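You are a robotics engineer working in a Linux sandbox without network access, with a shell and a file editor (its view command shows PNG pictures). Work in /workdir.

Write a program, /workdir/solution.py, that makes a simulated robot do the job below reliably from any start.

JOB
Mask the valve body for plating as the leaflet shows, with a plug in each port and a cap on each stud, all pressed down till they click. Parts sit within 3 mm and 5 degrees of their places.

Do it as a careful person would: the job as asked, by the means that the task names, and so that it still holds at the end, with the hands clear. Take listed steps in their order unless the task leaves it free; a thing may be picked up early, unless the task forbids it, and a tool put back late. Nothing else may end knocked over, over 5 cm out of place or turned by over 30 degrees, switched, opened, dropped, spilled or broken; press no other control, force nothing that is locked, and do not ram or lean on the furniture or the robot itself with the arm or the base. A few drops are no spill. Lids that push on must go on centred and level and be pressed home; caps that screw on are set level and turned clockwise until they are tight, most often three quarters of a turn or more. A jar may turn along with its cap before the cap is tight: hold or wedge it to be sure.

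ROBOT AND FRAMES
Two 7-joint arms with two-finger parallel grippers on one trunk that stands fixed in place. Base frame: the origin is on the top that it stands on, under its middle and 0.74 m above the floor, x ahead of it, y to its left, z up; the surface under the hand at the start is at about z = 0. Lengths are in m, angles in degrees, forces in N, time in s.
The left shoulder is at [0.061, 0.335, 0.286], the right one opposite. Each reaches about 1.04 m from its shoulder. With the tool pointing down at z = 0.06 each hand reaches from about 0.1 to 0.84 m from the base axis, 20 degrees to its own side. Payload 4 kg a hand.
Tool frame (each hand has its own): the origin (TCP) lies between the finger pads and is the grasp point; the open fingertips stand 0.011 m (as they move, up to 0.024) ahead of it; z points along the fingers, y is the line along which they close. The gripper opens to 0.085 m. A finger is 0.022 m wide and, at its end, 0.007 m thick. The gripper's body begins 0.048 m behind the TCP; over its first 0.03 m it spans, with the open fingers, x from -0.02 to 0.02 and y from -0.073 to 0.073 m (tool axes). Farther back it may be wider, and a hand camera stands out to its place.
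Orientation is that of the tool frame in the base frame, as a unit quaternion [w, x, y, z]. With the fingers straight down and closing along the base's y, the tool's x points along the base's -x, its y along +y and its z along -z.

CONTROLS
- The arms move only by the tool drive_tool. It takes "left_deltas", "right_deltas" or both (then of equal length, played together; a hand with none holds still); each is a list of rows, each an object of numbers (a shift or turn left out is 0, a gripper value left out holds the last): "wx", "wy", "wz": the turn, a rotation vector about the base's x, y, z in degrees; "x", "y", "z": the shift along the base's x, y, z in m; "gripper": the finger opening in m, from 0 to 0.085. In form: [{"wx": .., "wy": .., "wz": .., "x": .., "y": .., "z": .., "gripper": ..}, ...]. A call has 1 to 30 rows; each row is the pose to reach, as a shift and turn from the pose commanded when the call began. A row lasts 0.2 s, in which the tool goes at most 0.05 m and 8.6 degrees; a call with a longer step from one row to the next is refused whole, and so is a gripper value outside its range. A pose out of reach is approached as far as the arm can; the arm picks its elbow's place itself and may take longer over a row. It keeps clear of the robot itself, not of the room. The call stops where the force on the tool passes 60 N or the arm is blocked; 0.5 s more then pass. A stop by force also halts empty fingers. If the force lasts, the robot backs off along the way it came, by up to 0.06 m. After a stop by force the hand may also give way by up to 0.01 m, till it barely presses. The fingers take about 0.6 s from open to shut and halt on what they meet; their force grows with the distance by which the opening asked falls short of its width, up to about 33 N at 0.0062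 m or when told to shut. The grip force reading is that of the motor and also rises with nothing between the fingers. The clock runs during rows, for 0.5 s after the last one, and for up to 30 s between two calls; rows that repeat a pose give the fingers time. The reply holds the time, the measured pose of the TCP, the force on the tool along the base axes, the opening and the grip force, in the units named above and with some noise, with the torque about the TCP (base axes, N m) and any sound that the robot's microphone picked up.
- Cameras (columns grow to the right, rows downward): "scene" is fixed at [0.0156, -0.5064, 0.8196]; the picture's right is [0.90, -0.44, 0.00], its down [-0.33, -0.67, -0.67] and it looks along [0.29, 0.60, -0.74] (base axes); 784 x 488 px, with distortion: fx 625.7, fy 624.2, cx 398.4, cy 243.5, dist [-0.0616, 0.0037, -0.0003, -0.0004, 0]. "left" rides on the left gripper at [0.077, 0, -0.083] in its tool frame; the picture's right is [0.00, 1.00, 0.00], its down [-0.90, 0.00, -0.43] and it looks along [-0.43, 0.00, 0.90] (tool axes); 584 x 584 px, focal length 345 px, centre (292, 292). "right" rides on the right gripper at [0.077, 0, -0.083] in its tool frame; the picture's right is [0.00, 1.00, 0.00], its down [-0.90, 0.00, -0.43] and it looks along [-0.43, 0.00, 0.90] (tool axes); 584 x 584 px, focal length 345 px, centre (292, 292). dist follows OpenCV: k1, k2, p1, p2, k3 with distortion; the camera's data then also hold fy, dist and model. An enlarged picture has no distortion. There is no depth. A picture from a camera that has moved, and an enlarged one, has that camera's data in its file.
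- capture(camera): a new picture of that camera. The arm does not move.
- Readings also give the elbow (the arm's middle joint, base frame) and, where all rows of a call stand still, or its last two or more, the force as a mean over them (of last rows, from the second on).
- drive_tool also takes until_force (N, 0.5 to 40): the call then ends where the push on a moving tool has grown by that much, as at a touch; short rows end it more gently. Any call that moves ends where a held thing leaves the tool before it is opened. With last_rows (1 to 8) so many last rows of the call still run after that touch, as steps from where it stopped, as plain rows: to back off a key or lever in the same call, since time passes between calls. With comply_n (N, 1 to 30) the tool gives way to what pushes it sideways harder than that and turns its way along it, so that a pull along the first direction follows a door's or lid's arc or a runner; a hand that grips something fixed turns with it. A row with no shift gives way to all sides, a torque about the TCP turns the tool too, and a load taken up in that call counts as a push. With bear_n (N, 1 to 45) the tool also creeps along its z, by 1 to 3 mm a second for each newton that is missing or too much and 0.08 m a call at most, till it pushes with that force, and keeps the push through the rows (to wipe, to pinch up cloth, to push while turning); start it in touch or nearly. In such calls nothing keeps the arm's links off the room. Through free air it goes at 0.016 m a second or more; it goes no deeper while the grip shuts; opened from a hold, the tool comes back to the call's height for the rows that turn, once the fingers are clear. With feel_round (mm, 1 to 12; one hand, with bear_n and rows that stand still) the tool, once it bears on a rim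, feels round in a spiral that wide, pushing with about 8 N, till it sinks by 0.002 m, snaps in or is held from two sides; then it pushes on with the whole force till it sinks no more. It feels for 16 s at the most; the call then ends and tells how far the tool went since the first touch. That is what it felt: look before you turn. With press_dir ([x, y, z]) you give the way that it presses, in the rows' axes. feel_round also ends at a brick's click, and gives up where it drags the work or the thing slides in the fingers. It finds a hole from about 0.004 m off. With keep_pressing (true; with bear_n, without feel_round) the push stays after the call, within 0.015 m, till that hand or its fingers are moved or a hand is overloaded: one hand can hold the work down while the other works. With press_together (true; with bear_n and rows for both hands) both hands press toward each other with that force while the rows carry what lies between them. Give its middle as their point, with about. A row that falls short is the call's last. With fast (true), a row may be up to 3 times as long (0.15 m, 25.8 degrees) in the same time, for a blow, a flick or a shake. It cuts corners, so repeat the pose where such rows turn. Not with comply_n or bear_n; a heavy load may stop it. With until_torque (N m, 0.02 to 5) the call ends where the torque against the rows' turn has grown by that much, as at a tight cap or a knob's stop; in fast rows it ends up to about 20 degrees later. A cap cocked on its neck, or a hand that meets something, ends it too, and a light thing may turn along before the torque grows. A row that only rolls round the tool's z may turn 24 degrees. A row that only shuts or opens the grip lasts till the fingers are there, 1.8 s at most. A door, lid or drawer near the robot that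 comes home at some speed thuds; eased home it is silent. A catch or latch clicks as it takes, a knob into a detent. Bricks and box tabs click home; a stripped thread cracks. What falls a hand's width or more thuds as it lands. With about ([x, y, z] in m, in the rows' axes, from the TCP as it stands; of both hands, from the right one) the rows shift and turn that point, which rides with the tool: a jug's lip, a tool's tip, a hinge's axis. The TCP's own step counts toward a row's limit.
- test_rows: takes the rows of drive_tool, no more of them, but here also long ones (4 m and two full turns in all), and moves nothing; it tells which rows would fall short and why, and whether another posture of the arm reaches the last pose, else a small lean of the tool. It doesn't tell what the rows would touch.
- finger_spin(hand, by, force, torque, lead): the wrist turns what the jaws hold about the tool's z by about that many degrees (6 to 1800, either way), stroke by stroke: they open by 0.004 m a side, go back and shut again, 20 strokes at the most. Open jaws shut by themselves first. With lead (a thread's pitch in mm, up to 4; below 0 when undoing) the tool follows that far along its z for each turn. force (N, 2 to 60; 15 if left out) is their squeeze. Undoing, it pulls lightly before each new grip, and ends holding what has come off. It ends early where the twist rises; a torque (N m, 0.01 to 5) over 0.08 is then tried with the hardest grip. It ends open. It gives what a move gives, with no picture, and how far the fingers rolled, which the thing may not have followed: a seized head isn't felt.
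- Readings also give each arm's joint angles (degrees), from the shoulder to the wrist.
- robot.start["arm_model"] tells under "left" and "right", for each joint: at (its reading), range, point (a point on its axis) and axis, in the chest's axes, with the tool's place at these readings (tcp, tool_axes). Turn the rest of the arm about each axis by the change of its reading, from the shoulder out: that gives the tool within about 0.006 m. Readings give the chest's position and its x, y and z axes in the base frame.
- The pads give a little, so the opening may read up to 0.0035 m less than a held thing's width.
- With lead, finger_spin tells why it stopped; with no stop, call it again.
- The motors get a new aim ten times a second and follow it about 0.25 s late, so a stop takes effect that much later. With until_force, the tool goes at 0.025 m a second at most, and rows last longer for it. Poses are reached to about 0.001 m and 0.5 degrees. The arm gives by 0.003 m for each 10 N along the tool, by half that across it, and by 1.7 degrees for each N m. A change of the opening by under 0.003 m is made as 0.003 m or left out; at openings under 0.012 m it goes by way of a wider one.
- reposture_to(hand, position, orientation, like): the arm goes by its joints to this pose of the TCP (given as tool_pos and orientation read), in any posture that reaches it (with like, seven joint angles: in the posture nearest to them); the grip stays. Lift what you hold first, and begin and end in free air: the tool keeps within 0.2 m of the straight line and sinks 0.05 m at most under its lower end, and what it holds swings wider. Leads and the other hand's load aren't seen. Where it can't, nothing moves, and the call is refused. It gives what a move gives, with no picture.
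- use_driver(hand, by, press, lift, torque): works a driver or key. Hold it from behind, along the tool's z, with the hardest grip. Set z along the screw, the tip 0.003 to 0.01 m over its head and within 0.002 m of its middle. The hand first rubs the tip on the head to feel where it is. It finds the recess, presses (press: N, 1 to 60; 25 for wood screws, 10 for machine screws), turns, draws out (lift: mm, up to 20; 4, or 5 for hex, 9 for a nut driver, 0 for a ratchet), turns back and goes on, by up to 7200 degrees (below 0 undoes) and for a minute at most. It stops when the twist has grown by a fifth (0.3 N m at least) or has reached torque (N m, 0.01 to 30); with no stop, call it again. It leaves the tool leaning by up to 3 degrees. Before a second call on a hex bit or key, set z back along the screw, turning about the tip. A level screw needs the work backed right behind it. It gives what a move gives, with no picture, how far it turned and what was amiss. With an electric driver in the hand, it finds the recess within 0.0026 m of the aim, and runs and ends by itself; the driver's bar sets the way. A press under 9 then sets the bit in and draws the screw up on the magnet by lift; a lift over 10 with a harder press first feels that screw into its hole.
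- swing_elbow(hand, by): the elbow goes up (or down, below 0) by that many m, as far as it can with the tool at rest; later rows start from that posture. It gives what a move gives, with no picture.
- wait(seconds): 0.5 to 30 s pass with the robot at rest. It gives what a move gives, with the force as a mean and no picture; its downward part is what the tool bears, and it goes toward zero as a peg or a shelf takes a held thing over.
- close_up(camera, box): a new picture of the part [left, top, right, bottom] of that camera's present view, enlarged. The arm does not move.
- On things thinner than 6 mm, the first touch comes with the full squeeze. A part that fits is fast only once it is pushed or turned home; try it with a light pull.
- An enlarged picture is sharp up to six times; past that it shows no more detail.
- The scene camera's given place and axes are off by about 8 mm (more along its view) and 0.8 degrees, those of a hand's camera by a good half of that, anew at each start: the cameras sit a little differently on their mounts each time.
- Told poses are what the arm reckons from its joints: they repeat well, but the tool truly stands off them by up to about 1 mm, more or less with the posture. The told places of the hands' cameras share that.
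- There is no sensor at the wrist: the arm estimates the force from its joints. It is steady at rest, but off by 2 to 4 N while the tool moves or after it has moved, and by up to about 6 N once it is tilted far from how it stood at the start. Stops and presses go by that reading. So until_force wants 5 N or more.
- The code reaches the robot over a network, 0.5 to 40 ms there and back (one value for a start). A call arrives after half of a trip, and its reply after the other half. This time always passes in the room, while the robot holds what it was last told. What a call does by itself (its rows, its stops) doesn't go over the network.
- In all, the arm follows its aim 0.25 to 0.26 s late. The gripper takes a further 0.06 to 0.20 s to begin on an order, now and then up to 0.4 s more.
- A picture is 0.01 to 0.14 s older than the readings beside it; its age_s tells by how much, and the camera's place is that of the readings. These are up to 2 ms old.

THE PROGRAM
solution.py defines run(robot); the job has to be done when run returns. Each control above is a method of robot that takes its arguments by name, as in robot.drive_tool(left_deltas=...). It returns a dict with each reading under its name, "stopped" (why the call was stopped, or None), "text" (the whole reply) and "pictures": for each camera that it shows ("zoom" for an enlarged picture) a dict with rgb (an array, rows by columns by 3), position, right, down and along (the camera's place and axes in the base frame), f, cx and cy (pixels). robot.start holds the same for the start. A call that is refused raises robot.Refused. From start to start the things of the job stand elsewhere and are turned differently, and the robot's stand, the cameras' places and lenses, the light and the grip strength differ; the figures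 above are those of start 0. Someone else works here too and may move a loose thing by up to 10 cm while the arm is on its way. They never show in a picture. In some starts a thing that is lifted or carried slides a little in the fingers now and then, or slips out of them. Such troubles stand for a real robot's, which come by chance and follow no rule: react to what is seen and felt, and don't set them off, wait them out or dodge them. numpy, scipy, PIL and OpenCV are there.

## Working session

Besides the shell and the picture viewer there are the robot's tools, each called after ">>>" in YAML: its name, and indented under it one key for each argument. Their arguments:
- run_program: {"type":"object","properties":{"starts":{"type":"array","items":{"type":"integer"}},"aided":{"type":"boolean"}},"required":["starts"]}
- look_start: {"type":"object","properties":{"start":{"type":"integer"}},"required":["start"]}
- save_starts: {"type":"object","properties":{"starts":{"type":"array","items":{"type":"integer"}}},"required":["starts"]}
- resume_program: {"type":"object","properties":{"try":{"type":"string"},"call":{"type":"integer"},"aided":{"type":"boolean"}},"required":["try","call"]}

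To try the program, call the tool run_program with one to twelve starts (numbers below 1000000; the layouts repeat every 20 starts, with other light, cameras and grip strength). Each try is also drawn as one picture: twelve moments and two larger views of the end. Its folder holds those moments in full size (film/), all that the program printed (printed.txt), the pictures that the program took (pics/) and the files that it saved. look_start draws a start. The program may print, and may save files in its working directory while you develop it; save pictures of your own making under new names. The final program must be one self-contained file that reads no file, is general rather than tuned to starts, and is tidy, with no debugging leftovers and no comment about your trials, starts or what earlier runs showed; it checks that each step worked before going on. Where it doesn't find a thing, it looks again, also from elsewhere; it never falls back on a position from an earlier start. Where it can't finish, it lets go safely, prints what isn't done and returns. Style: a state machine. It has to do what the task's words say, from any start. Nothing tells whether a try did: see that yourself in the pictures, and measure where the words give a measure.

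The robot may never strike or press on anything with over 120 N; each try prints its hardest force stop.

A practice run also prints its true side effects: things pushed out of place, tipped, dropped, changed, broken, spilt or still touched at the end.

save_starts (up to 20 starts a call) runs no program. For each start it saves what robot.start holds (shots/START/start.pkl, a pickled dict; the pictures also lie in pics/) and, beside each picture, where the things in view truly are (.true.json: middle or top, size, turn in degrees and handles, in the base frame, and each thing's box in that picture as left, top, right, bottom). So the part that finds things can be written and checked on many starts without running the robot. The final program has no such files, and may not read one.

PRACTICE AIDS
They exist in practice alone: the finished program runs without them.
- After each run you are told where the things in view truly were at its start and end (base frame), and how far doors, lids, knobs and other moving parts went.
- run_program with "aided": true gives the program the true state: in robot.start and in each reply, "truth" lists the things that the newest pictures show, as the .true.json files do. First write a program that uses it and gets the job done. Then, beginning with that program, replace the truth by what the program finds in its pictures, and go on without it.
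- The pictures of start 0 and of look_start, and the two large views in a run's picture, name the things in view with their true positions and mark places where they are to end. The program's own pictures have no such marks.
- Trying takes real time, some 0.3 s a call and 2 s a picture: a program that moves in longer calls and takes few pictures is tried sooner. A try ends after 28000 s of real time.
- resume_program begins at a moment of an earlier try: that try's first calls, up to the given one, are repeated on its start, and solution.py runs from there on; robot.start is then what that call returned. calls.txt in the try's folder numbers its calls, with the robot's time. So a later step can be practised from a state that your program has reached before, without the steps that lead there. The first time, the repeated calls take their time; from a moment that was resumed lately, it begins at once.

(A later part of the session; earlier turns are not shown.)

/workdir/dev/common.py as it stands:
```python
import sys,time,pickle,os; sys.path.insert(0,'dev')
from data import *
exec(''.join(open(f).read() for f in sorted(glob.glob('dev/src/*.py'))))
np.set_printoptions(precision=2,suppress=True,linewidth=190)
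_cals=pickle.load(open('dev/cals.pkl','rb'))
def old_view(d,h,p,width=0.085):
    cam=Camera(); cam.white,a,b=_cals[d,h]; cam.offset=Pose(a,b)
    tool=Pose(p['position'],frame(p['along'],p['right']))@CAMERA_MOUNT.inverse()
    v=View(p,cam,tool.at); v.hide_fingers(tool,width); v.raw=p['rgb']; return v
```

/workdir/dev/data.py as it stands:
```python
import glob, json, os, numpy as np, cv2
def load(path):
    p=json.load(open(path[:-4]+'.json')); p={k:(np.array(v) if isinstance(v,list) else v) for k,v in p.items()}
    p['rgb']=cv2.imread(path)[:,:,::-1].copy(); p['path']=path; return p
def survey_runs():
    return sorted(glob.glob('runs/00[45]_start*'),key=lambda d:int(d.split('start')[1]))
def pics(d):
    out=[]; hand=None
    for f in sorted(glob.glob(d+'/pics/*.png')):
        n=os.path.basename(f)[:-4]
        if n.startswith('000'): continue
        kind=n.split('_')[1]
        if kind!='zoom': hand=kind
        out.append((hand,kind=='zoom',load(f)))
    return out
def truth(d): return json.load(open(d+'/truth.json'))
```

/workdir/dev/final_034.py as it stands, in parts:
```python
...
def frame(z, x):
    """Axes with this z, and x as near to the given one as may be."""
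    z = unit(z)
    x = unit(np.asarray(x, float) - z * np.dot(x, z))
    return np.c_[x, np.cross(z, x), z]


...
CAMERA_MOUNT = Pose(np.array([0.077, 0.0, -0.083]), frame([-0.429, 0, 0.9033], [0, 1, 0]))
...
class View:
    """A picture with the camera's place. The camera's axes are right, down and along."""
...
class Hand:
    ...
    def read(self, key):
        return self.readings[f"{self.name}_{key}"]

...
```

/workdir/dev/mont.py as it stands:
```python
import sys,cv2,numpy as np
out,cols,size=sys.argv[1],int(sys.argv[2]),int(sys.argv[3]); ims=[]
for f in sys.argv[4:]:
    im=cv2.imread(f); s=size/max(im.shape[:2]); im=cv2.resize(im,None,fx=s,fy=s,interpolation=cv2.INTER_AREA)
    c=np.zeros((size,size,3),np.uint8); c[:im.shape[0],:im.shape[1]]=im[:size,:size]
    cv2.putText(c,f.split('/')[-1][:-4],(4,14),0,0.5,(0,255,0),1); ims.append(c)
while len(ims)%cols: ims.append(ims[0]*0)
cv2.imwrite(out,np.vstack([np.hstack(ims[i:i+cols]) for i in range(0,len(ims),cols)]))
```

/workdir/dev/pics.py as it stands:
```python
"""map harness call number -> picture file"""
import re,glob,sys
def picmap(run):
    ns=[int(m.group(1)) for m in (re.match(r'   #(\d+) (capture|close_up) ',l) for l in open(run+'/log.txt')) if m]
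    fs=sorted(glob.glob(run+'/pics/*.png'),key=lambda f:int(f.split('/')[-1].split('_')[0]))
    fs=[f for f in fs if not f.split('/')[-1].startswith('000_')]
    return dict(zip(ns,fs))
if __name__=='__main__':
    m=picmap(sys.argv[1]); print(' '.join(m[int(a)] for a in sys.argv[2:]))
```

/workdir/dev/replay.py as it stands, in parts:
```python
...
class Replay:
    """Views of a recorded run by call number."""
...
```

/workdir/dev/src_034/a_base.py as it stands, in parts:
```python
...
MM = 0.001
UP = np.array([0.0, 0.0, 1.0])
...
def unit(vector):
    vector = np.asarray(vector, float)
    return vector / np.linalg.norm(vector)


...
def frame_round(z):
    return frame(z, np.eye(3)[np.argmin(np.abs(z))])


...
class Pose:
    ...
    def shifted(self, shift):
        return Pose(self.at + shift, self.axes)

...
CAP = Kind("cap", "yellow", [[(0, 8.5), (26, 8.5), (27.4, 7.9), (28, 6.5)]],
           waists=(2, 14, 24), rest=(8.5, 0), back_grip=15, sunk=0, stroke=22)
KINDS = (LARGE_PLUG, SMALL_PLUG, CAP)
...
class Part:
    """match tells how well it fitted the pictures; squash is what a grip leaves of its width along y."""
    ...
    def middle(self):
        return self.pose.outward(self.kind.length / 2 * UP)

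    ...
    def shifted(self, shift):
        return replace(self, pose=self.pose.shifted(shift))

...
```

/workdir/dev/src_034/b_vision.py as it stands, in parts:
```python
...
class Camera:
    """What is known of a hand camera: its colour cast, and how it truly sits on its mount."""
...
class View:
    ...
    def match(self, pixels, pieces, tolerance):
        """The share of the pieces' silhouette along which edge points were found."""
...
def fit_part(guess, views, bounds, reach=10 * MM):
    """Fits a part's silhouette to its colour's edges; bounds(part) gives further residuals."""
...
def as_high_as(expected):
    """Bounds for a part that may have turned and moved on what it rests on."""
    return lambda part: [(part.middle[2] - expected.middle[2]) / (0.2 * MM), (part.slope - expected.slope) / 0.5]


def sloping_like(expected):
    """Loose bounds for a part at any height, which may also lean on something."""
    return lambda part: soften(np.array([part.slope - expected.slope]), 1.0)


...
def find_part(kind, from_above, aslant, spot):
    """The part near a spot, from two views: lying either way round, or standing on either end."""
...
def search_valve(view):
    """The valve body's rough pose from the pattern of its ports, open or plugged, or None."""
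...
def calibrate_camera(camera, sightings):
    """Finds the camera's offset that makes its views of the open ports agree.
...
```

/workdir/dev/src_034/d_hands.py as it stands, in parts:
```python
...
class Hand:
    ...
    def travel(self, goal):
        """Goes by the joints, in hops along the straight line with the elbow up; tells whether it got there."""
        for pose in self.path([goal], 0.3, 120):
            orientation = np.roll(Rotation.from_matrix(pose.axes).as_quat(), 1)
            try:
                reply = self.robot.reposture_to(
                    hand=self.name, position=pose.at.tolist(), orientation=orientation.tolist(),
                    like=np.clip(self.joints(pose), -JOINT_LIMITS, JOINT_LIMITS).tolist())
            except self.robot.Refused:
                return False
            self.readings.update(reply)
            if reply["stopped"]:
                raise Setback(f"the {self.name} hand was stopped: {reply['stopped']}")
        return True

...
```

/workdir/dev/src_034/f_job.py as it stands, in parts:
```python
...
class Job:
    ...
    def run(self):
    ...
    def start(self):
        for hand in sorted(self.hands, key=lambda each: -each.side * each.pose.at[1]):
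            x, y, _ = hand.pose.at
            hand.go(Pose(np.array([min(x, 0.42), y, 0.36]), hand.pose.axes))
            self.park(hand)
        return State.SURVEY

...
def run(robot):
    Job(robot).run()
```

View /tmp/miss.png

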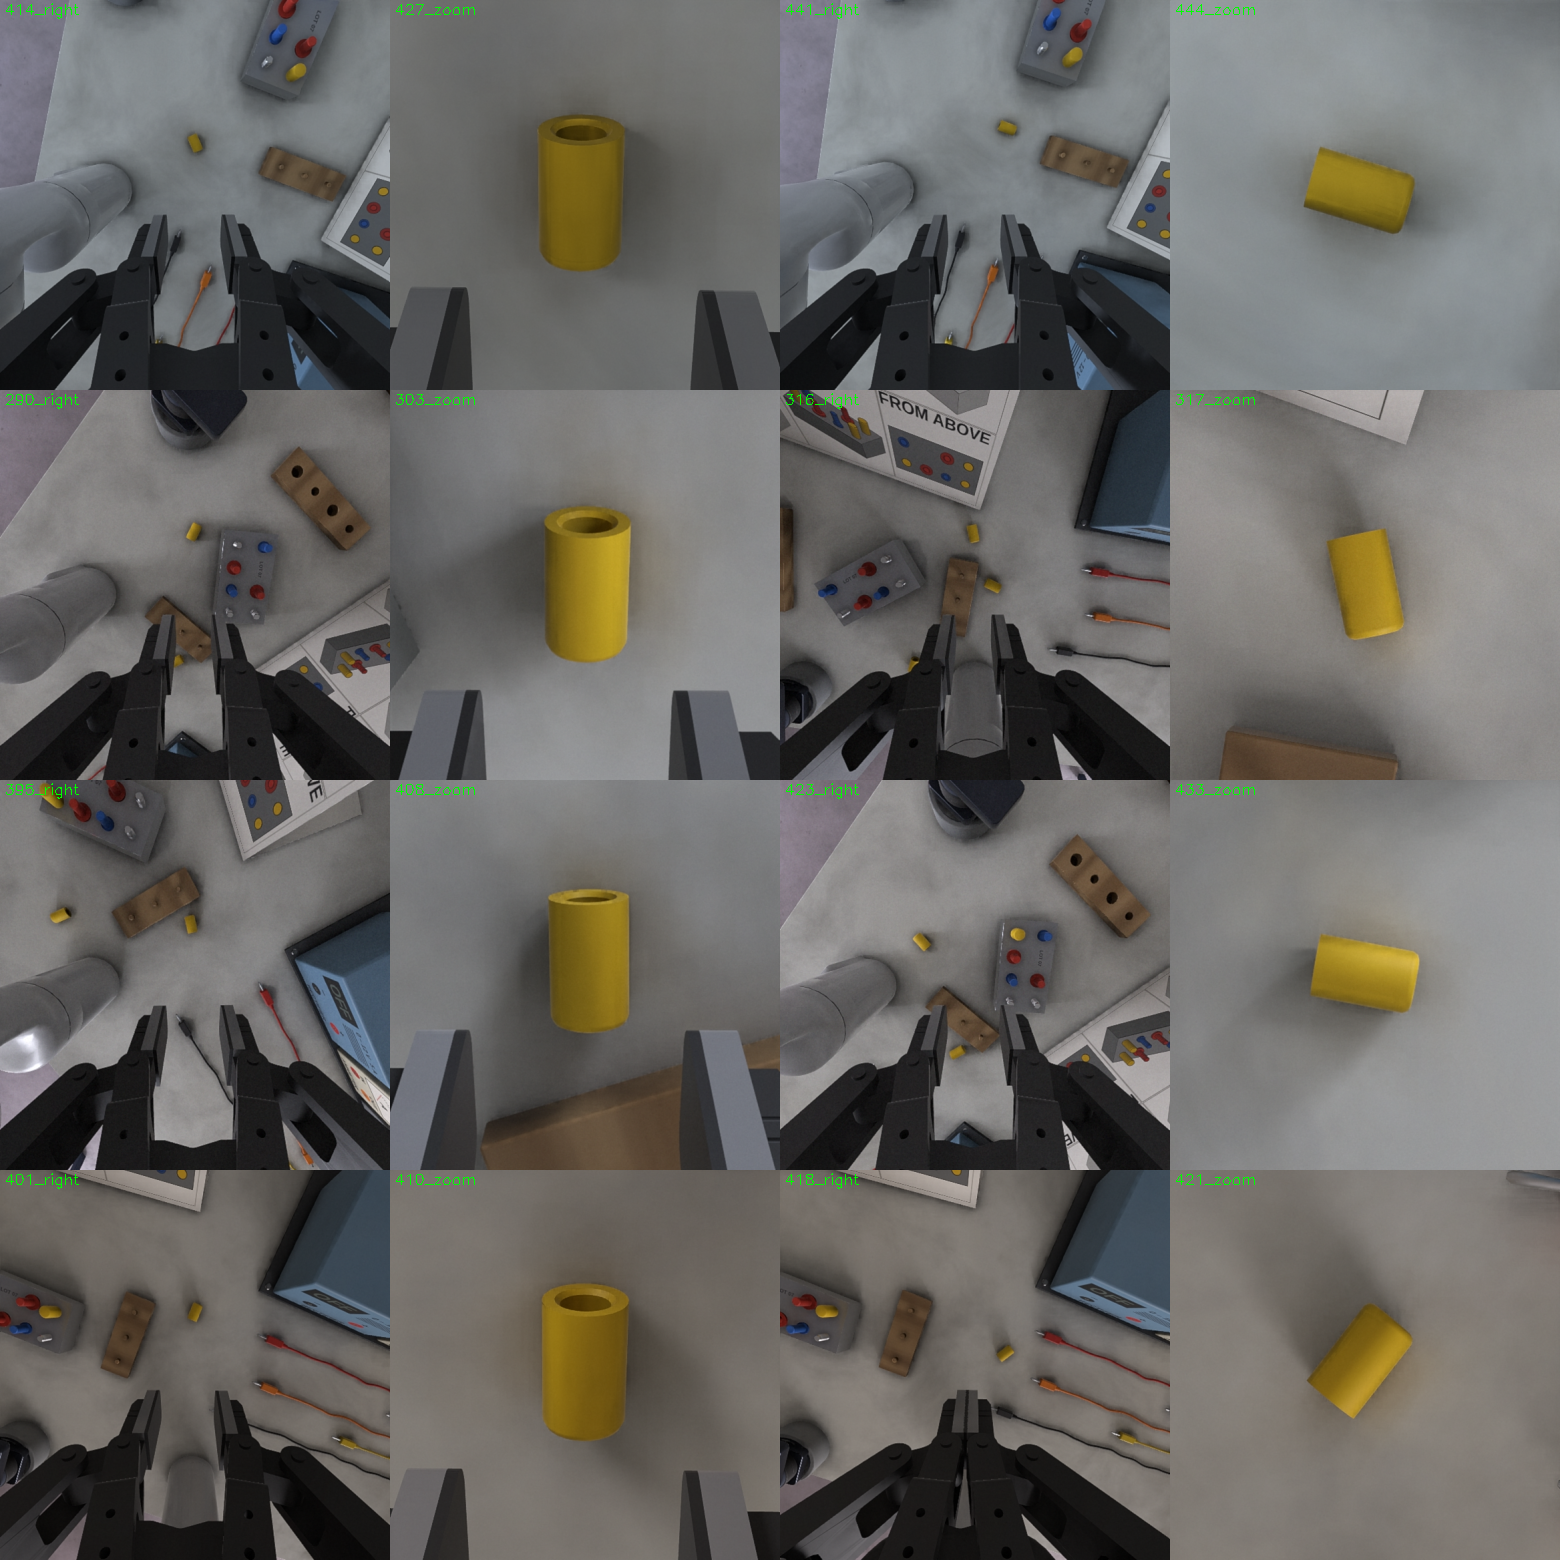

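View /tmp/miss2.png

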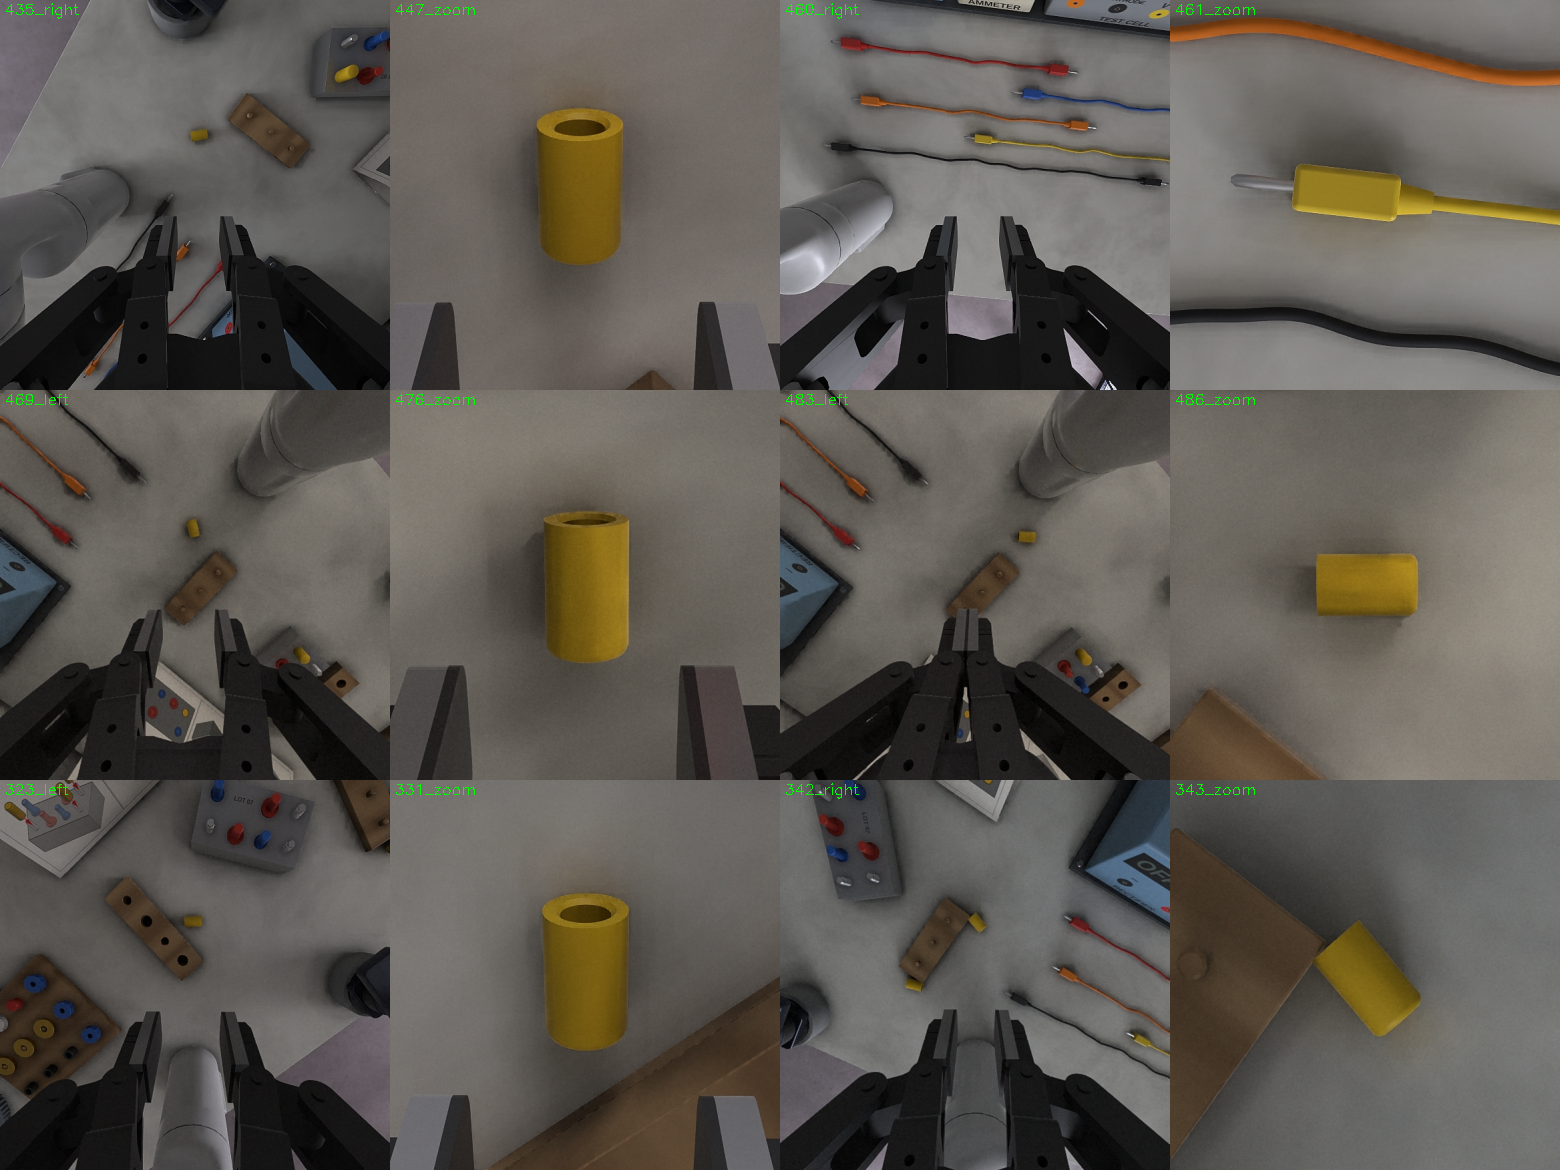

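```bash
cd /workdir && grep -h "find_part" runs/01[1-9]_*/log.txt runs/02[23]_*/log.txt runs/033_*/log.txt | python3 -c "
import sys,re,numpy as np
R=[]
for l in sys.stdin:
    m=re.search(r'find_part (.*) m([\d.]+) mid \[(.*?)\]',l); R.append((float(m.group(2)),m.group(1),[round(float(x)) for x in m.group(3).split()]))
R.sort(); print(len(R)); print(R[:45])"
python3 - <<'E'
import glob,re
d='runs/034_start243'
L=[l.split() for l in open(d+'/calls.txt')]
names=''.join({'drive_tool':'d','reposture_to':'r','close_up':'z','capture':'c','test_rows':'t'}[l[3]] for l in L)
fs=sorted(glob.glob(d+'/pics/*.png'),key=lambda f:int(f.split('/')[-1].split('_')[0]))
fs=[f for f in fs if not f.split('/')[-1].startswith('000_')]
pic=dict(zip([i for i,n in enumerate(names) if n in 'zc'],fs))
print(names)
for m in re.finditer('rdztd',names):
    i=m.start()+2; print(i+1,names[i:i+40],[pic[j].split('/')[-1] for j in pic if j>=i][:8])
E
cat dev/replay.py
```

```text
961
[(0.27, 'large plug', [320, -412, 12]), (0.27, 'large plug', [322, -413, 24]), (0.29, 'large plug', [319, -413, 12]), (0.29, 'large plug', [319, -413, 12]), (0.29, 'large plug', [319, -413, 12]), (0.29, 'large plug', [320, -413, 12]), (0.3, 'large plug', [319, -413, 11]), (0.3, 'large plug', [320, -413, 12]), (0.3, 'large plug', [320, -412, 11]), (0.31, 'large plug', [319, -412, 12]), (0.31, 'large plug', [321, -515, 11]), (0.34, 'large plug', [370, -513, 10]), (0.42, 'cap', [202, -528, 12]), (0.45, 'cap', [251, -527, 9]), (0.64, 'small plug', [324, 136, 8]), (0.66, 'large plug', [194, 136, 10]), (0.67, 'large plug', [287, 57, 10]), (0.67, 'large plug', [346, -9, 10]), (0.68, 'cap', [254, -76, 14]), (0.72, 'cap', [254, -77, 14]), (0.72, 'cap', [254, -76, 14]), (0.72, 'cap', [255, -75, 14]), (0.73, 'cap', [253, -77, 14]), (0.73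, 'cap', [253, -76, 14]), (0.73, 'cap', [254, -76, 14]), (0.73, 'cap', [254, -75, 14]), (0.77, 'cap', [179, -31, 14]), (0.77, 'cap', [187, 11, 14]), (0.78, 'cap', [385, -82, 14]), (0.8, 'large plug', [93, 94, 10]), (0.81, 'cap', [197, -147, 9]), (0.81, 'cap', [382, -33, 11]), (0.81, 'large plug', [181, -60, 10]), (0.81, 'large plug', [426, -311, 10]), (0.82, 'cap', [160, 3, 14]), (0.82, 'large plug', [358, -97, 10]), (0.83, 'cap', [237, 17, 14]), (0.83, 'large plug', [124, 4, 13]), (0.85, 'small plug', [245, 112, 17]), (0.86, 'cap', [301, 9, 9]), (0.86, 'large plug', [248, -132, 51]), (0.86, 'large plug', [290, -16, 55]), (0.86, 'small plug', [245, 112, 18]), (0.87, 'cap', [135, -118, 53]), (0.87, 'cap', [189, -46, 9])]
drrrdrrrrrrdcrdcrrrrrrrdcrdcrzrzrzrzrrrrrrzrzrzrzrrrrrrczrzrrtdzdddddrrrdrrdzzdddddzztdrrrrdzzddddtdzrczrzrrrrrrrtdzdddddrrdrrdzzdddddzztdrrrdzzddddtdzrrczrzrrtdzddddddrrrrdrrdzzdddddzztdrrrdzzddddtdzrrrrrrczrzrrrrrtdzddddddrrrdrrdzzddddddzztdrrrrdzzddddtdzrrczrzrtdzdddddrrdrrrdzzdddddzztdrrrdzztdrdzztdrdzztdtdrrcrdddtdrczrzrrtdzdddddrrrdrrrdzzdddddzztdrrrdzzdddddtdzrczrzrtdzddddddrrrdrrrdzzddddddzztdrrrrdzzdddddtdzrrczrzrtdzdddddrrdrrrdzzdddddzztdrrrrdzzdddddtdzdtdd
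exec(open('dev/common.py').read())
from pics import picmap
class Replay:
    """Views of a recorded run by call number."""
    def __init__(s,run,fresh=False):
        s.run=run; s.start,s.calls=pickle.load(open(run+'/calls.pkl','rb')); s.pics=picmap(run); s.log=open(run+'/log.txt').read().split('\n')
        s.cams={}
        for n,(w,a,b) in pickle.load(open(run+'/cams.pkl','rb')).items():
            c=s.cams[n]=Camera(); c.white=w
            if not fresh: c.offset=Pose(a,b)
    def hands(s,n):
        r=dict(s.start)
        for name,k,reply in s.calls[:n]:
            if name in('drive_tool','reposture_to') and isinstance(reply,dict): r.update(reply)
        L,R=[Hand(None,x,r) for x in SIDES]; L.other,R.other=R,L
        for h in (L,R): h.camera=s.cams[h.name]
        return {'left':L,'right':R}
    def view(s,n):
        h=s.hands(n)[s.calls[n-1][1]['camera']]; p=load(s.pics[n]); v=View(p,h.camera,h.pose.at); v.raw=p['rgb']
        for o in (h,h.other):
            if np.linalg.norm(o.pose.at-h.pose.at)<0.2: v.hide_fingers(o.pose,o.width)
        return v
    def blocks(s,state):
        """[(header, [lines])] of one state"""
        out=[];cur=None
        for l in s.log:
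            if l.startswith('=='):
                cur=[] if l.split()[1]==state else None
                if cur is not None: out.append((l,cur))
            elif cur is not None: cur.append(l)
        return out
import re
def looks(lines): return [int(m.group(1)) for m in (re.match(r'   #(\d+) (capture|close_up) ',l) for l in lines) if m]
def nums(l): return [float(x) for x in re.findall(r'-?\d+\.\d*',l)]
```

```bash
cd /workdir && python3 - <<'E'
import glob,re,subprocess,json
d='runs/034_start243'
L=[l.split() for l in open(d+'/calls.txt')]
names=''.join({'drive_tool':'d','reposture_to':'r','close_up':'z','capture':'c','test_rows':'t'}[l[3]] for l in L)
fs=sorted(glob.glob(d+'/pics/*.png'),key=lambda f:int(f.split('/')[-1].split('_')[0]))
fs=[f for f in fs if not f.split('/')[-1].startswith('000_')]
pic=dict(zip([i for i,n in enumerate(names) if n in 'zc'],fs))
i=names.index('rdzztdrdzztdrdzztd')
js=[j for j in pic if j<i][-2:]+[j for j in pic if j>i][:6]
for j in js:
    c=json.load(open(pic[j].replace('.png','.json'))); print(j+1,pic[j],{k:c[k] for k in c if k in('position','right','along')})
subprocess.run(['python3','dev/mont.py','/tmp/m243.png','4','390']+[pic[j] for j in js])
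E
```

```text
287 runs/034_start243/pics/331_zoom.png {'position': [0.2943, 0.2036, 0.1639], 'right': [0.9644, 0.0033, -0.2643], 'along': [0.0053, -1.0, 0.0067]}
288 runs/034_start243/pics/332_zoom.png {'position': [0.3999, -0.008, 0.2561], 'right': [-0.1164, -0.8987, -0.4229], 'along': [-0.6339, 0.3951, -0.6649]}
295 runs/034_start243/pics/339_zoom.png {'position': [0.1941, -0.1347, 0.2101], 'right': [-0.2913, -0.9566, -0.0011], 'along': [-0.3119, 0.0961, -0.9452]}
296 runs/034_start243/pics/340_zoom.png {'position': [0.1941, -0.1347, 0.2101], 'right': [-0.2912, -0.9567, -0.0011], 'along': [-0.3119, 0.096, -0.9452]}
301 runs/034_start243/pics/345_zoom.png {'position': [0.1776, -0.1763, 0.2015], 'right': [-0.7966, -0.6045, -0.0143], 'along': [-0.2468, 0.3466, -0.905]}
302 runs/034_start243/pics/346_zoom.png {'position': [0.1777, -0.1762, 0.2015], 'right': [-0.7966, -0.6044, -0.0142], 'along': [-0.2468, 0.3466, -0.905]}
307 runs/034_start243/pics/352_zoom.png {'position': [0.1386, -0.1919, 0.2012], 'right': [-0.996, -0.0866, -0.0207], 'along': [-0.0192, 0.4364, -0.8996]}
308 runs/034_start243/pics/353_zoom.png {'position': [0.1385, -0.1918, 0.2009], 'right': [-0.9961, -0.0862, -0.0209], 'along': [-0.0189, 0.4365, -0.8995]}
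```

View /tmp/m243.png

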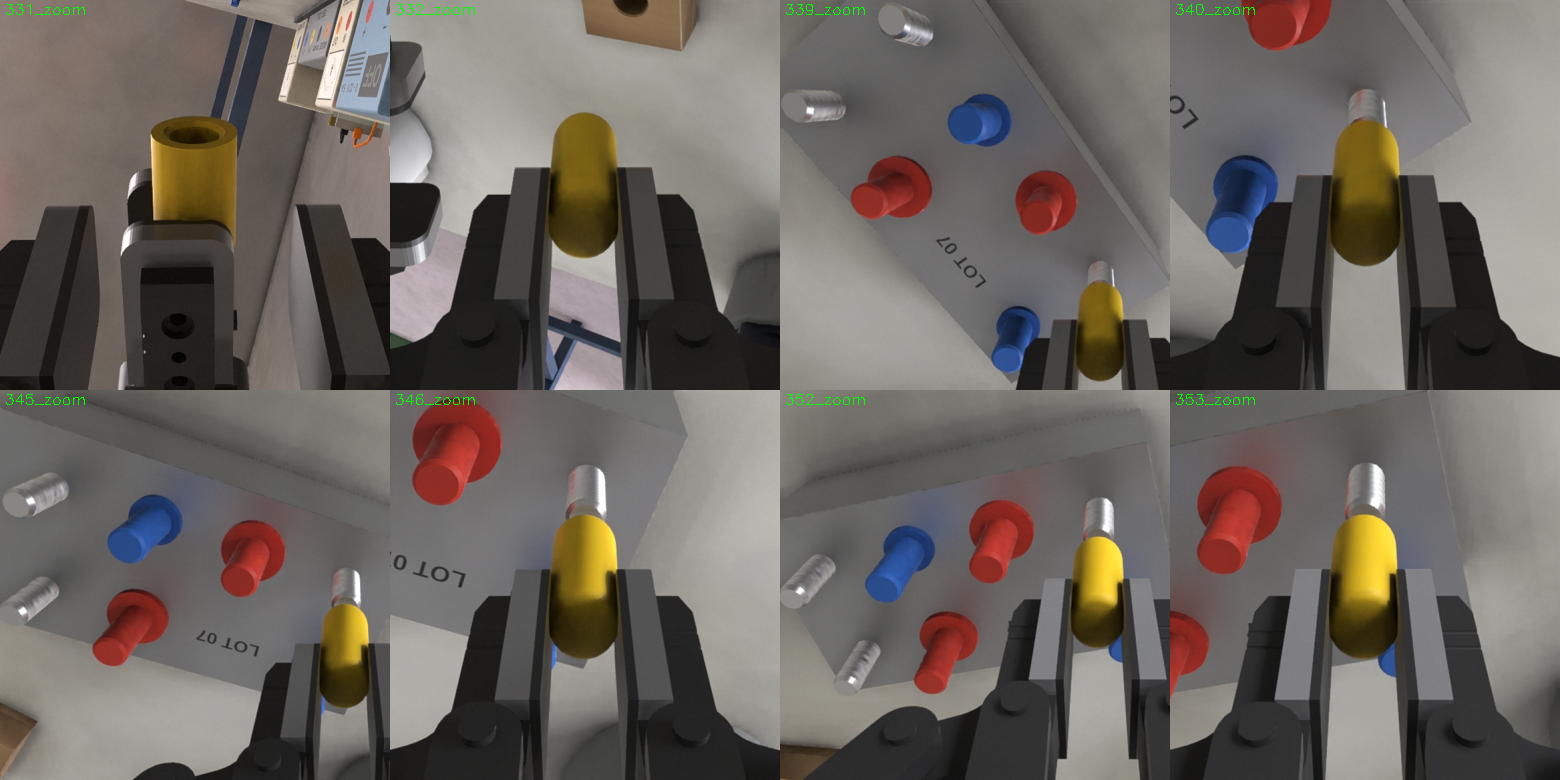

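```bash
cd /workdir; cat > solution.py <<'E'
def run(robot):
    def show(r):
        print([l for l in r["text"].splitlines() if l.startswith(("t:", "left_tool", "left_ori", "left_force", "left_gr", "heard", "stopped"))])
        r = robot.capture(camera="left")
        print("   ", [(t["centre"], t["yaw"], t["tilt"]) for t in r.get("truth", []) if t["name"] == "masking cap"])
    show(robot.start)
    show(robot.drive_tool(left_deltas=[{"gripper": 0.0}, {}]))
    show(robot.drive_tool(left_deltas=[{"z": 0.01}, {"z": 0.02}]))
E
```

```text
(no output)
```

>>> resume_program:
  try: "034_start242"
  call: 363
  aided: true

```text
start 242: the program ran to its end; ended at 666 s after 5 calls; force stops 0; side effects: none; picture: runs/035_start242/film.png
truly, at the start (base frame, m): valve body middle [0.237, -0.123, 0.032], turned -52.0 degrees; large masking plug middle [0.053, -0.142, 0.01], turned -145.0 degrees; large masking plug middle [0.068, 0.135, 0.01], turned -170.0 degrees; small masking plug middle [0.244, 0.114, 0.009], turned -61.0 degrees; small masking plug middle [0.313, 0.154, 0.009], turned -122.0 degrees; masking cap middle [0.347, -0.277, 0.009], turned 22.0 degrees; masking cap middle [0.126, -0.124, 0.009], turned -75.0 degrees; masking cap middle [0.264, -0.327, 0.009], turned -107.0 degrees; masking leaflet middle [0.514, -0.09, 0.133], turned -99.0 degrees; thumb nut middle [0.317, 0.256, 0.026], turned -90.0 degrees; cap board middle [0.23, -0.27, 0.012], turned -90.0 degrees; rod cap middle [0.317, 0.312, 0.028], turned -90.0 degrees; red plug middle [0.32, -0.503, 0.007], turned 90.0 degrees; thumb nut middle [0.255, 0.256, 0.026], turned -90.0 degrees; plug holder middle [0.245, 0.05, 0.011], turned -90.0 degrees; contact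 disc middle [0.255, 0.312, 0.022], turned -90.0 degrees
truly, at the end (base frame, m): valve body middle [0.237, -0.123, 0.032], turned -52.0 degrees; large masking plug middle [0.265, -0.125, 0.049], turned 83.0 degrees; large masking plug middle [0.209, -0.122, 0.049], turned 97.0 degrees; small masking plug middle [0.221, -0.068, 0.049], turned 16.0 degrees; small masking plug middle [0.231, -0.15, 0.049], turned 169.0 degrees; masking cap middle [0.082, -0.207, 0.009], turned -98.0 degrees; masking cap middle [0.26, -0.326, 0.008], turned 162.0 degrees; cap board middle [0.23, -0.27, 0.012], turned -90.0 degrees; red plug middle [0.32, -0.503, 0.007], turned 90.0 degrees; black plug middle [0.16, -0.483, 0.007], turned 90.0 degrees; orange plug middle [0.24, -0.533, 0.007], turned 90.0 degrees; masking leaflet middle [0.514, -0.09, 0.133], turned -99.0 degrees; plug holder middle [0.245, 0.05, 0.011], turned -90.0 degrees
['t: 664.2', 'left_tool_pos: [0.2597, -0.3399, 0.0386]', 'left_orientation: [-0.087, -0.585, 0.804, -0.064]', 'left_force: [0.0, -0.7, 1.6]', 'left_gripper_width: 0.0289', 'left_grasp_force: 0.0']
    [([0.312, -0.045, 0.008], -177.0, 90), ([0.082, -0.207, 0.009], -98.0, 90), ([0.264, -0.327, 0.009], -107.0, 90)]
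['t: 665.5', 'left_tool_pos: [0.2598, -0.3407, 0.0413]', 'left_orientation: [-0.088, -0.585, 0.804, -0.064]', 'left_force: [-0.1, 0.9, 4.4]', 'left_gripper_width: 0.0', 'left_grasp_force: 24.4']
    [([0.312, -0.045, 0.008], -177.0, 90), ([0.082, -0.207, 0.009], -98.0, 90), ([0.26, -0.326, 0.008], 162.0, 90)]
['t: 666.4', 'left_tool_pos: [0.2599, -0.3398, 0.0585]', 'left_orientation: [-0.087, -0.585, 0.804, -0.064]', 'left_force: [1.1, -0.2, -1.4]', 'left_gripper_width: 0.0', 'left_grasp_force: 24.4']
    [([0.312, -0.045, 0.008], -177.0, 90), ([0.082, -0.207, 0.009], -98.0, 90), ([0.26, -0.326, 0.008], 162.0, 90)]
```

```bash
cd /workdir && cp dev/final_034.py solution.py; cat dev/common.py; cat > /tmp/r242.py <<'E'
exec(open('dev/common.py').read())
import glob,re
class Run:
    def __init__(s,d):
        s.d=d; L=[l.split() for l in open(d+'/calls.txt')]
        s.names=''.join({'drive_tool':'d','reposture_to':'r','close_up':'z','capture':'c','test_rows':'t'}[l[3]] for l in L)
        fs=sorted(glob.glob(d+'/pics/*.png'),key=lambda f:int(f.split('/')[-1].split('_')[0]))
        fs=[f for f in fs if not f.split('/')[-1].startswith('000_')]
        s.pic=dict(zip([i for i,n in enumerate(s.names) if n in 'zc'],fs))
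    def view(s,i,cam):
        p=load(s.pic[i]); axes=frame(p['along'],p['right'])@CAMERA_MOUNT.axes.T
        v=View(p,cam,np.array(p['position'])-axes@CAMERA_MOUNT.at); v.raw=p['rgb']; return v
E
R=runs/034_start242/pics; python3 dev/mont.py /tmp/m242.png 3 520 $R/396_zoom.png $R/398_zoom.png $R/408_zoom.png; cat $R/396_zoom.json $R/398_zoom.json $R/408_zoom.json
```

```text
import sys,time,pickle,os; sys.path.insert(0,'dev')
from data import *
exec(''.join(open(f).read() for f in sorted(glob.glob('dev/src/*.py'))))
np.set_printoptions(precision=2,suppress=True,linewidth=190)
_cals=pickle.load(open('dev/cals.pkl','rb'))
def old_view(d,h,p,width=0.085):
    cam=Camera(); cam.white,a,b=_cals[d,h]; cam.offset=Pose(a,b)
    tool=Pose(p['position'],frame(p['along'],p['right']))@CAMERA_MOUNT.inverse()
    v=View(p,cam,tool.at); v.hide_fingers(tool,width); v.raw=p['rgb']; return v
{"position": [0.2705, -0.3267, 0.399], "right": [0.8725, -0.4886, -0.0019], "down": [-0.4751, -0.8493, 0.2303], "along": [-0.1141, -0.2, -0.9731], "f": 2057.2, "cx": 327.8, "cy": 744.9, "age_s": 0.046}{"position": [0.2698, -0.2261, 0.3989], "right": [0.8721, -0.4894, 0.0003], "down": [-0.4759, -0.8479, 0.2338], "along": [-0.1142, -0.204, -0.9723], "f": 2057.2, "cx": 83.4, "cy": 298.0, "age_s": 0.049}{"position": [0.2488, -0.3787, 0.2027], "right": [-0.9518, 0.307, 0.0009], "down": [0.2987, 0.9254, 0.2335], "along": [0.0709, 0.2225, -0.9724], "f": 1419.8, "cx": 304.3, "cy": 234.4, "age_s": 0.026}
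```

View /tmp/m242.png

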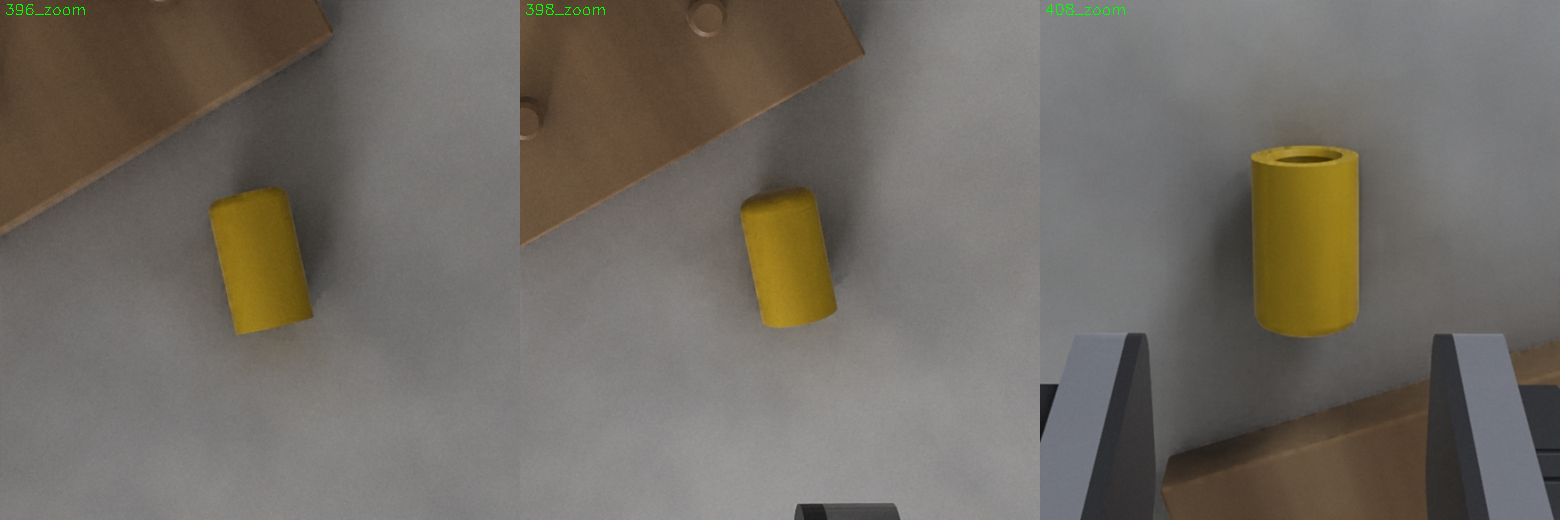

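```bash
cd /workdir && cat >> /tmp/r242.py <<'E'
    def calibrate(s):
        cams={}
        # the wide pictures name their camera
        for h in ('left','right'):
            c=cams[h]=Camera(); i=next(i for i in s.pic if s.pic[i].endswith(h+'.png')); s.view(i,c)
        zs=[i for i in s.pic if s.names[i]=='z'][:8]
        for h,group in (('right',zs[:4]),('left',zs[4:])):
            sight=[]
            for i in group:
                v=s.view(i,cams[h]); g=search_valve(v)
                if g is not None: sight.append((v,g))
            valve,err=calibrate_camera(cams[h],sight); print(h,len(sight),valve.at,err*1e3,cams[h].offset.at*1e3)
        return cams
E
cat > /tmp/a242.py <<'E'
exec(open('/tmp/r242.py').read())
r=Run('runs/034_start242'); print(r.names[:70]); cams=r.calibrate()
ix={r.pic[i].split('/')[-1][:3]:i for i in r.pic}
A,B,C=r.view(ix['396'],cams['right']),r.view(ix['398'],cams['right']),r.view(ix['408'],cams['left'])
p=find_part(CAP,A,B,np.array([.264,-.327,.008])); print('found',p.middle*1e3,p.slope,p.lowest*1e3,p.match)
q=fit_part(p,[C],as_high_as(p)); print('last',q.middle*1e3,q.match)
q=fit_part(p,[A,C],sloping_like(p)); print('A+C',q.middle*1e3,q.lowest*1e3,q.match)
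q=fit_part(p,[C],sloping_like(p)); print('C',q.middle*1e3,q.lowest*1e3,q.match)
t=p.shifted(-p.lowest*UP); print('on table',[fit_part(t,[v],as_high_as(t)).match for v in (A,B,C)],'as found',[fit_part(p,[v],as_high_as(p)).match for v in (A,B,C)])
E
python3 /tmp/a242.py
grep -h "find_part" runs/01[1-9]_*/log.txt runs/02[23]_*/log.txt runs/033_*/log.txt | python3 -c "
import sys,re,numpy as np
R=[]
for l in sys.stdin:
    m=re.search(r'find_part (.*) m([\d.]+) mid \[(.*?)\] axis \[(.*?)\] low ([-\d.]+)',l)
    if float(m.group(5))>0.1 and float(m.group(2))>.58: R.append((float(m.group(5)),m.group(1),float(m.group(2)),[round(float(x)) for x in m.group(3).split()],round(float(m.group(4).split()[2]),2)))
R.sort()
for r in R: print(r)"
```

```text
drrrdrrrrrrdcrdcrrrrrrrdcrdcrzrzrzrzrrrrrzrzrzrzrrrrrrrrczrzrtdzdddddr
right 4 [ 0.24 -0.12  0.04] 0.4597392010685748 [ 0.44 -1.98 -6.36]
left 4 [ 0.24 -0.12  0.04] 0.18099659029367776 [ 2.44  2.18 -2.62]
found [ 264.86 -327.66   16.42] 0.6126399569563422 7.7689737283297875 0.8871110146186134
last [ 263.56 -327.31   16.25] 0.7802547770700637
A+C [ 263.94 -326.96   12.01] 3.1994230393105996 0.7341560843898257
C [ 264.06 -325.88    8.82] 0.2133927948589423 1.0
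on table [np.float64(1.0), np.float64(0.8726851851851852), np.float64(1.0)] as found [np.float64(0.9851063829787234), np.float64(0.7891156462585034), np.float64(0.7802547770700637)]
(4.7, 'cap', 0.94, [264, -327, 14], -0.03)
(4.8, 'cap', 0.94, [332, 2, 14], -0.03)
(4.9, 'cap', 0.93, [279, -158, 14], 0.04)
(8.1, 'small plug', 0.85, [245, 112, 17], -0.04)
(9.2, 'small plug', 0.86, [245, 112, 18], -0.11)
(10.2, 'cap', 1.0, [135, -87, 19], 0.01)
(12.1, 'cap', 1.0, [136, -85, 21], 0.04)
(12.8, 'cap', 0.99, [226, -289, 22], -0.03)
(13.2, 'cap', 1.0, [134, -86, 22], 0.02)
(13.6, 'cap', 1.0, [228, -289, 22], 0.0)
(16.2, 'cap', 0.92, [227, -289, 25], 0.05)
(21.9, 'small plug', 1.0, [317, 260, 30], -0.13)
(22.4, 'cap', 1.0, [313, 155, 31], 0.0)
(32.8, 'large plug', 0.92, [208, 71, 53], -1.0)
(35.4, 'large plug', 0.87, [251, 97, 55], 0.76)
(35.7, 'large plug', 0.86, [290, -16, 55], 0.73)
(37.3, 'large plug', 0.9, [300, -11, 49], -0.04)
(39.1, 'cap', 0.87, [135, -118, 53], 1.0)
(39.3, 'cap', 0.98, [212, -113, 53], 1.0)
(39.5, 'cap', 1.0, [274, -28, 53], 1.0)
(39.9, 'small plug', 0.9, [248, -37, 48], -0.14)
(40.0, 'cap', 0.95, [281, 44, 52], 0.29)
(40.0, 'large plug', 0.98, [266, 15, 51], -0.16)
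(40.1, 'small plug', 0.99, [295, -154, 49], -0.13)
(40.3, 'large plug', 0.86, [248, -132, 51], -0.24)
(40.8, 'small plug', 0.99, [261, -62, 49], -0.13)
(40.9, 'cap', 0.98, [262, -119, 55], 1.0)
(41.2, 'small plug', 0.99, [248, 43, 50], -0.14)
(41.3, 'cap', 0.97, [234, -84, 50], 0.02)
(41.6, 'cap', 0.95, [254, 28, 50], -0.02)
(41.7, 'small plug', 1.0, [326, -80, 62], 1.0)
(41.8, 'large plug', 1.0, [255, -284, 52], -0.2)
(41.8, 'small plug', 0.99, [193, -82, 50], -0.13)
(41.9, 'large plug', 0.95, [281, -20, 53], -0.3)
(41.9, 'large plug', 1.0, [271, 3, 52], -0.23)
(42.1, 'cap', 1.0, [265, -1, 51], 0.02)
(42.7, 'large plug', 0.98, [250, -29, 53], -0.23)
(42.8, 'small plug', 0.98, [145, -94, 63], 1.0)
(43.0, 'cap', 0.95, [240, -85, 52], -0.01)
(43.1, 'cap', 0.94, [334, -91, 52], -0.05)
(43.1, 'large plug', 0.94, [266, -50, 54], -0.23)
(43.1, 'large plug', 1.0, [258, -27, 54], -0.21)
(43.2, 'large plug', 0.97, [215, -127, 64], 1.0)
```

```bash
cd /workdir && nproc; cat > /tmp/hgt.py <<'E'
exec(open('dev/replay.py').read())
from multiprocessing import Pool
def one(run):
    out=[]
    try: R=Replay(run)
    except Exception as e: return out
    part=None; state=None; done=True
    for l in R.log:
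        if l.startswith('=='): state=l.split()[1]; done=False
        m=re.search(r'find_part (.*) m([\d.]+) mid \[(.*?)\] axis \[(.*?)\] low ([-\d.]+)',l)
        if m:
            kind=next(k for k in KINDS if k.name==m.group(1)); mid=np.array(m.group(3).split(),float)*MM; ax=unit(np.array(m.group(4).split(),float))
            part=Part(kind,Pose(mid-ax*kind.length/2,frame_round(ax)))
        m=re.match(r'   #(\d+) close_up ',l)
        if m and state=='PICK' and not done and part is not None:
            done=True
            try: v=R.view(int(m.group(1)))
            except Exception: continue
            a=fit_part(part,[v],as_high_as(part)); b=fit_part(a,[v],sloping_like(part))
            out.append((run[5:],int(m.group(1)),part.kind.name,part.stands,part.lowest*1e3,(b.middle[2]-part.middle[2])*1e3,a.match,b.match))
    return out
runs=sorted(sum((glob.glob('runs/%s_*'%r) for r in ('011','014','015','016','017','019','022','023','033')),[]))
with Pool(os.cpu_count()) as p: res=sum(p.map(one,runs),[])
pickle.dump(res,open('/tmp/hgt.pkl','wb'))
d=np.array([r[5] for r in res]); print(len(res),np.percentile(d,[0,1,5,25,50,75,95,99,100]))
for r in sorted(res,key=lambda r:r[5]):
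    if abs(r[5])>3 or 1<r[4]<30: print(r[:4],'low %.1f dz %.1f fixed %.2f free %.2f'%r[4:])
E
time OMP_NUM_THREADS=1 python3 /tmp/hgt.py
```

```text
2
775 [-8.41 -2.61 -1.78 -0.88 -0.03  0.67  1.37  2.02  5.18]
('023_start2', 191, 'small plug', np.False_) low 9.1 dz -8.4 fixed 0.80 free 1.00
('023_start2', 254, 'small plug', np.False_) low 8.1 dz -7.7 fixed 0.77 free 1.00
('014_start4', 491, 'cap', np.False_) low -0.0 dz -6.3 fixed 0.80 free 0.90
('015_start2', 746, 'cap', np.False_) low 4.8 dz -5.5 fixed 0.80 free 0.97
('011_start38', 359, 'cap', np.False_) low 0.0 dz -4.0 fixed 0.92 free 0.93
('015_start17', 536, 'cap', np.False_) low 0.1 dz -3.1 fixed 0.93 free 1.00
('011_start39', 320, 'cap', np.False_) low 16.2 dz -2.7 fixed 1.00 free 1.00
('019_start79', 323, 'cap', np.False_) low 13.7 dz -0.2 fixed 1.00 free 1.00
('014_start17', 605, 'cap', np.False_) low 22.5 dz -0.0 fixed 1.00 free 1.00
('019_start78', 474, 'cap', np.False_) low 12.0 dz 0.5 fixed 1.00 free 1.00
('015_start19', 581, 'cap', np.False_) low 12.7 dz 1.3 fixed 1.00 free 1.00
('015_start18', 628, 'cap', np.False_) low 13.1 dz 1.4 fixed 1.00 free 1.00
('014_start10', 375, 'small plug', np.False_) low 21.9 dz 1.6 fixed 1.00 free 1.00
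('011_start22', 130, 'large plug', np.False_) low -0.0 dz 3.3 fixed 1.00 free 1.00
('015_start2', 346, 'large plug', np.False_) low 40.3 dz 3.8 fixed 0.80 free 0.80
('011_start38', 434, 'cap', np.False_) low 10.2 dz 3.8 fixed 1.00 free 1.00
('014_start10', 251, 'large plug', np.True_) low 32.8 dz 5.2 fixed 0.64 free 0.46
real	0m37.029s
user	1m4.991s
sys	0m2.798s
```

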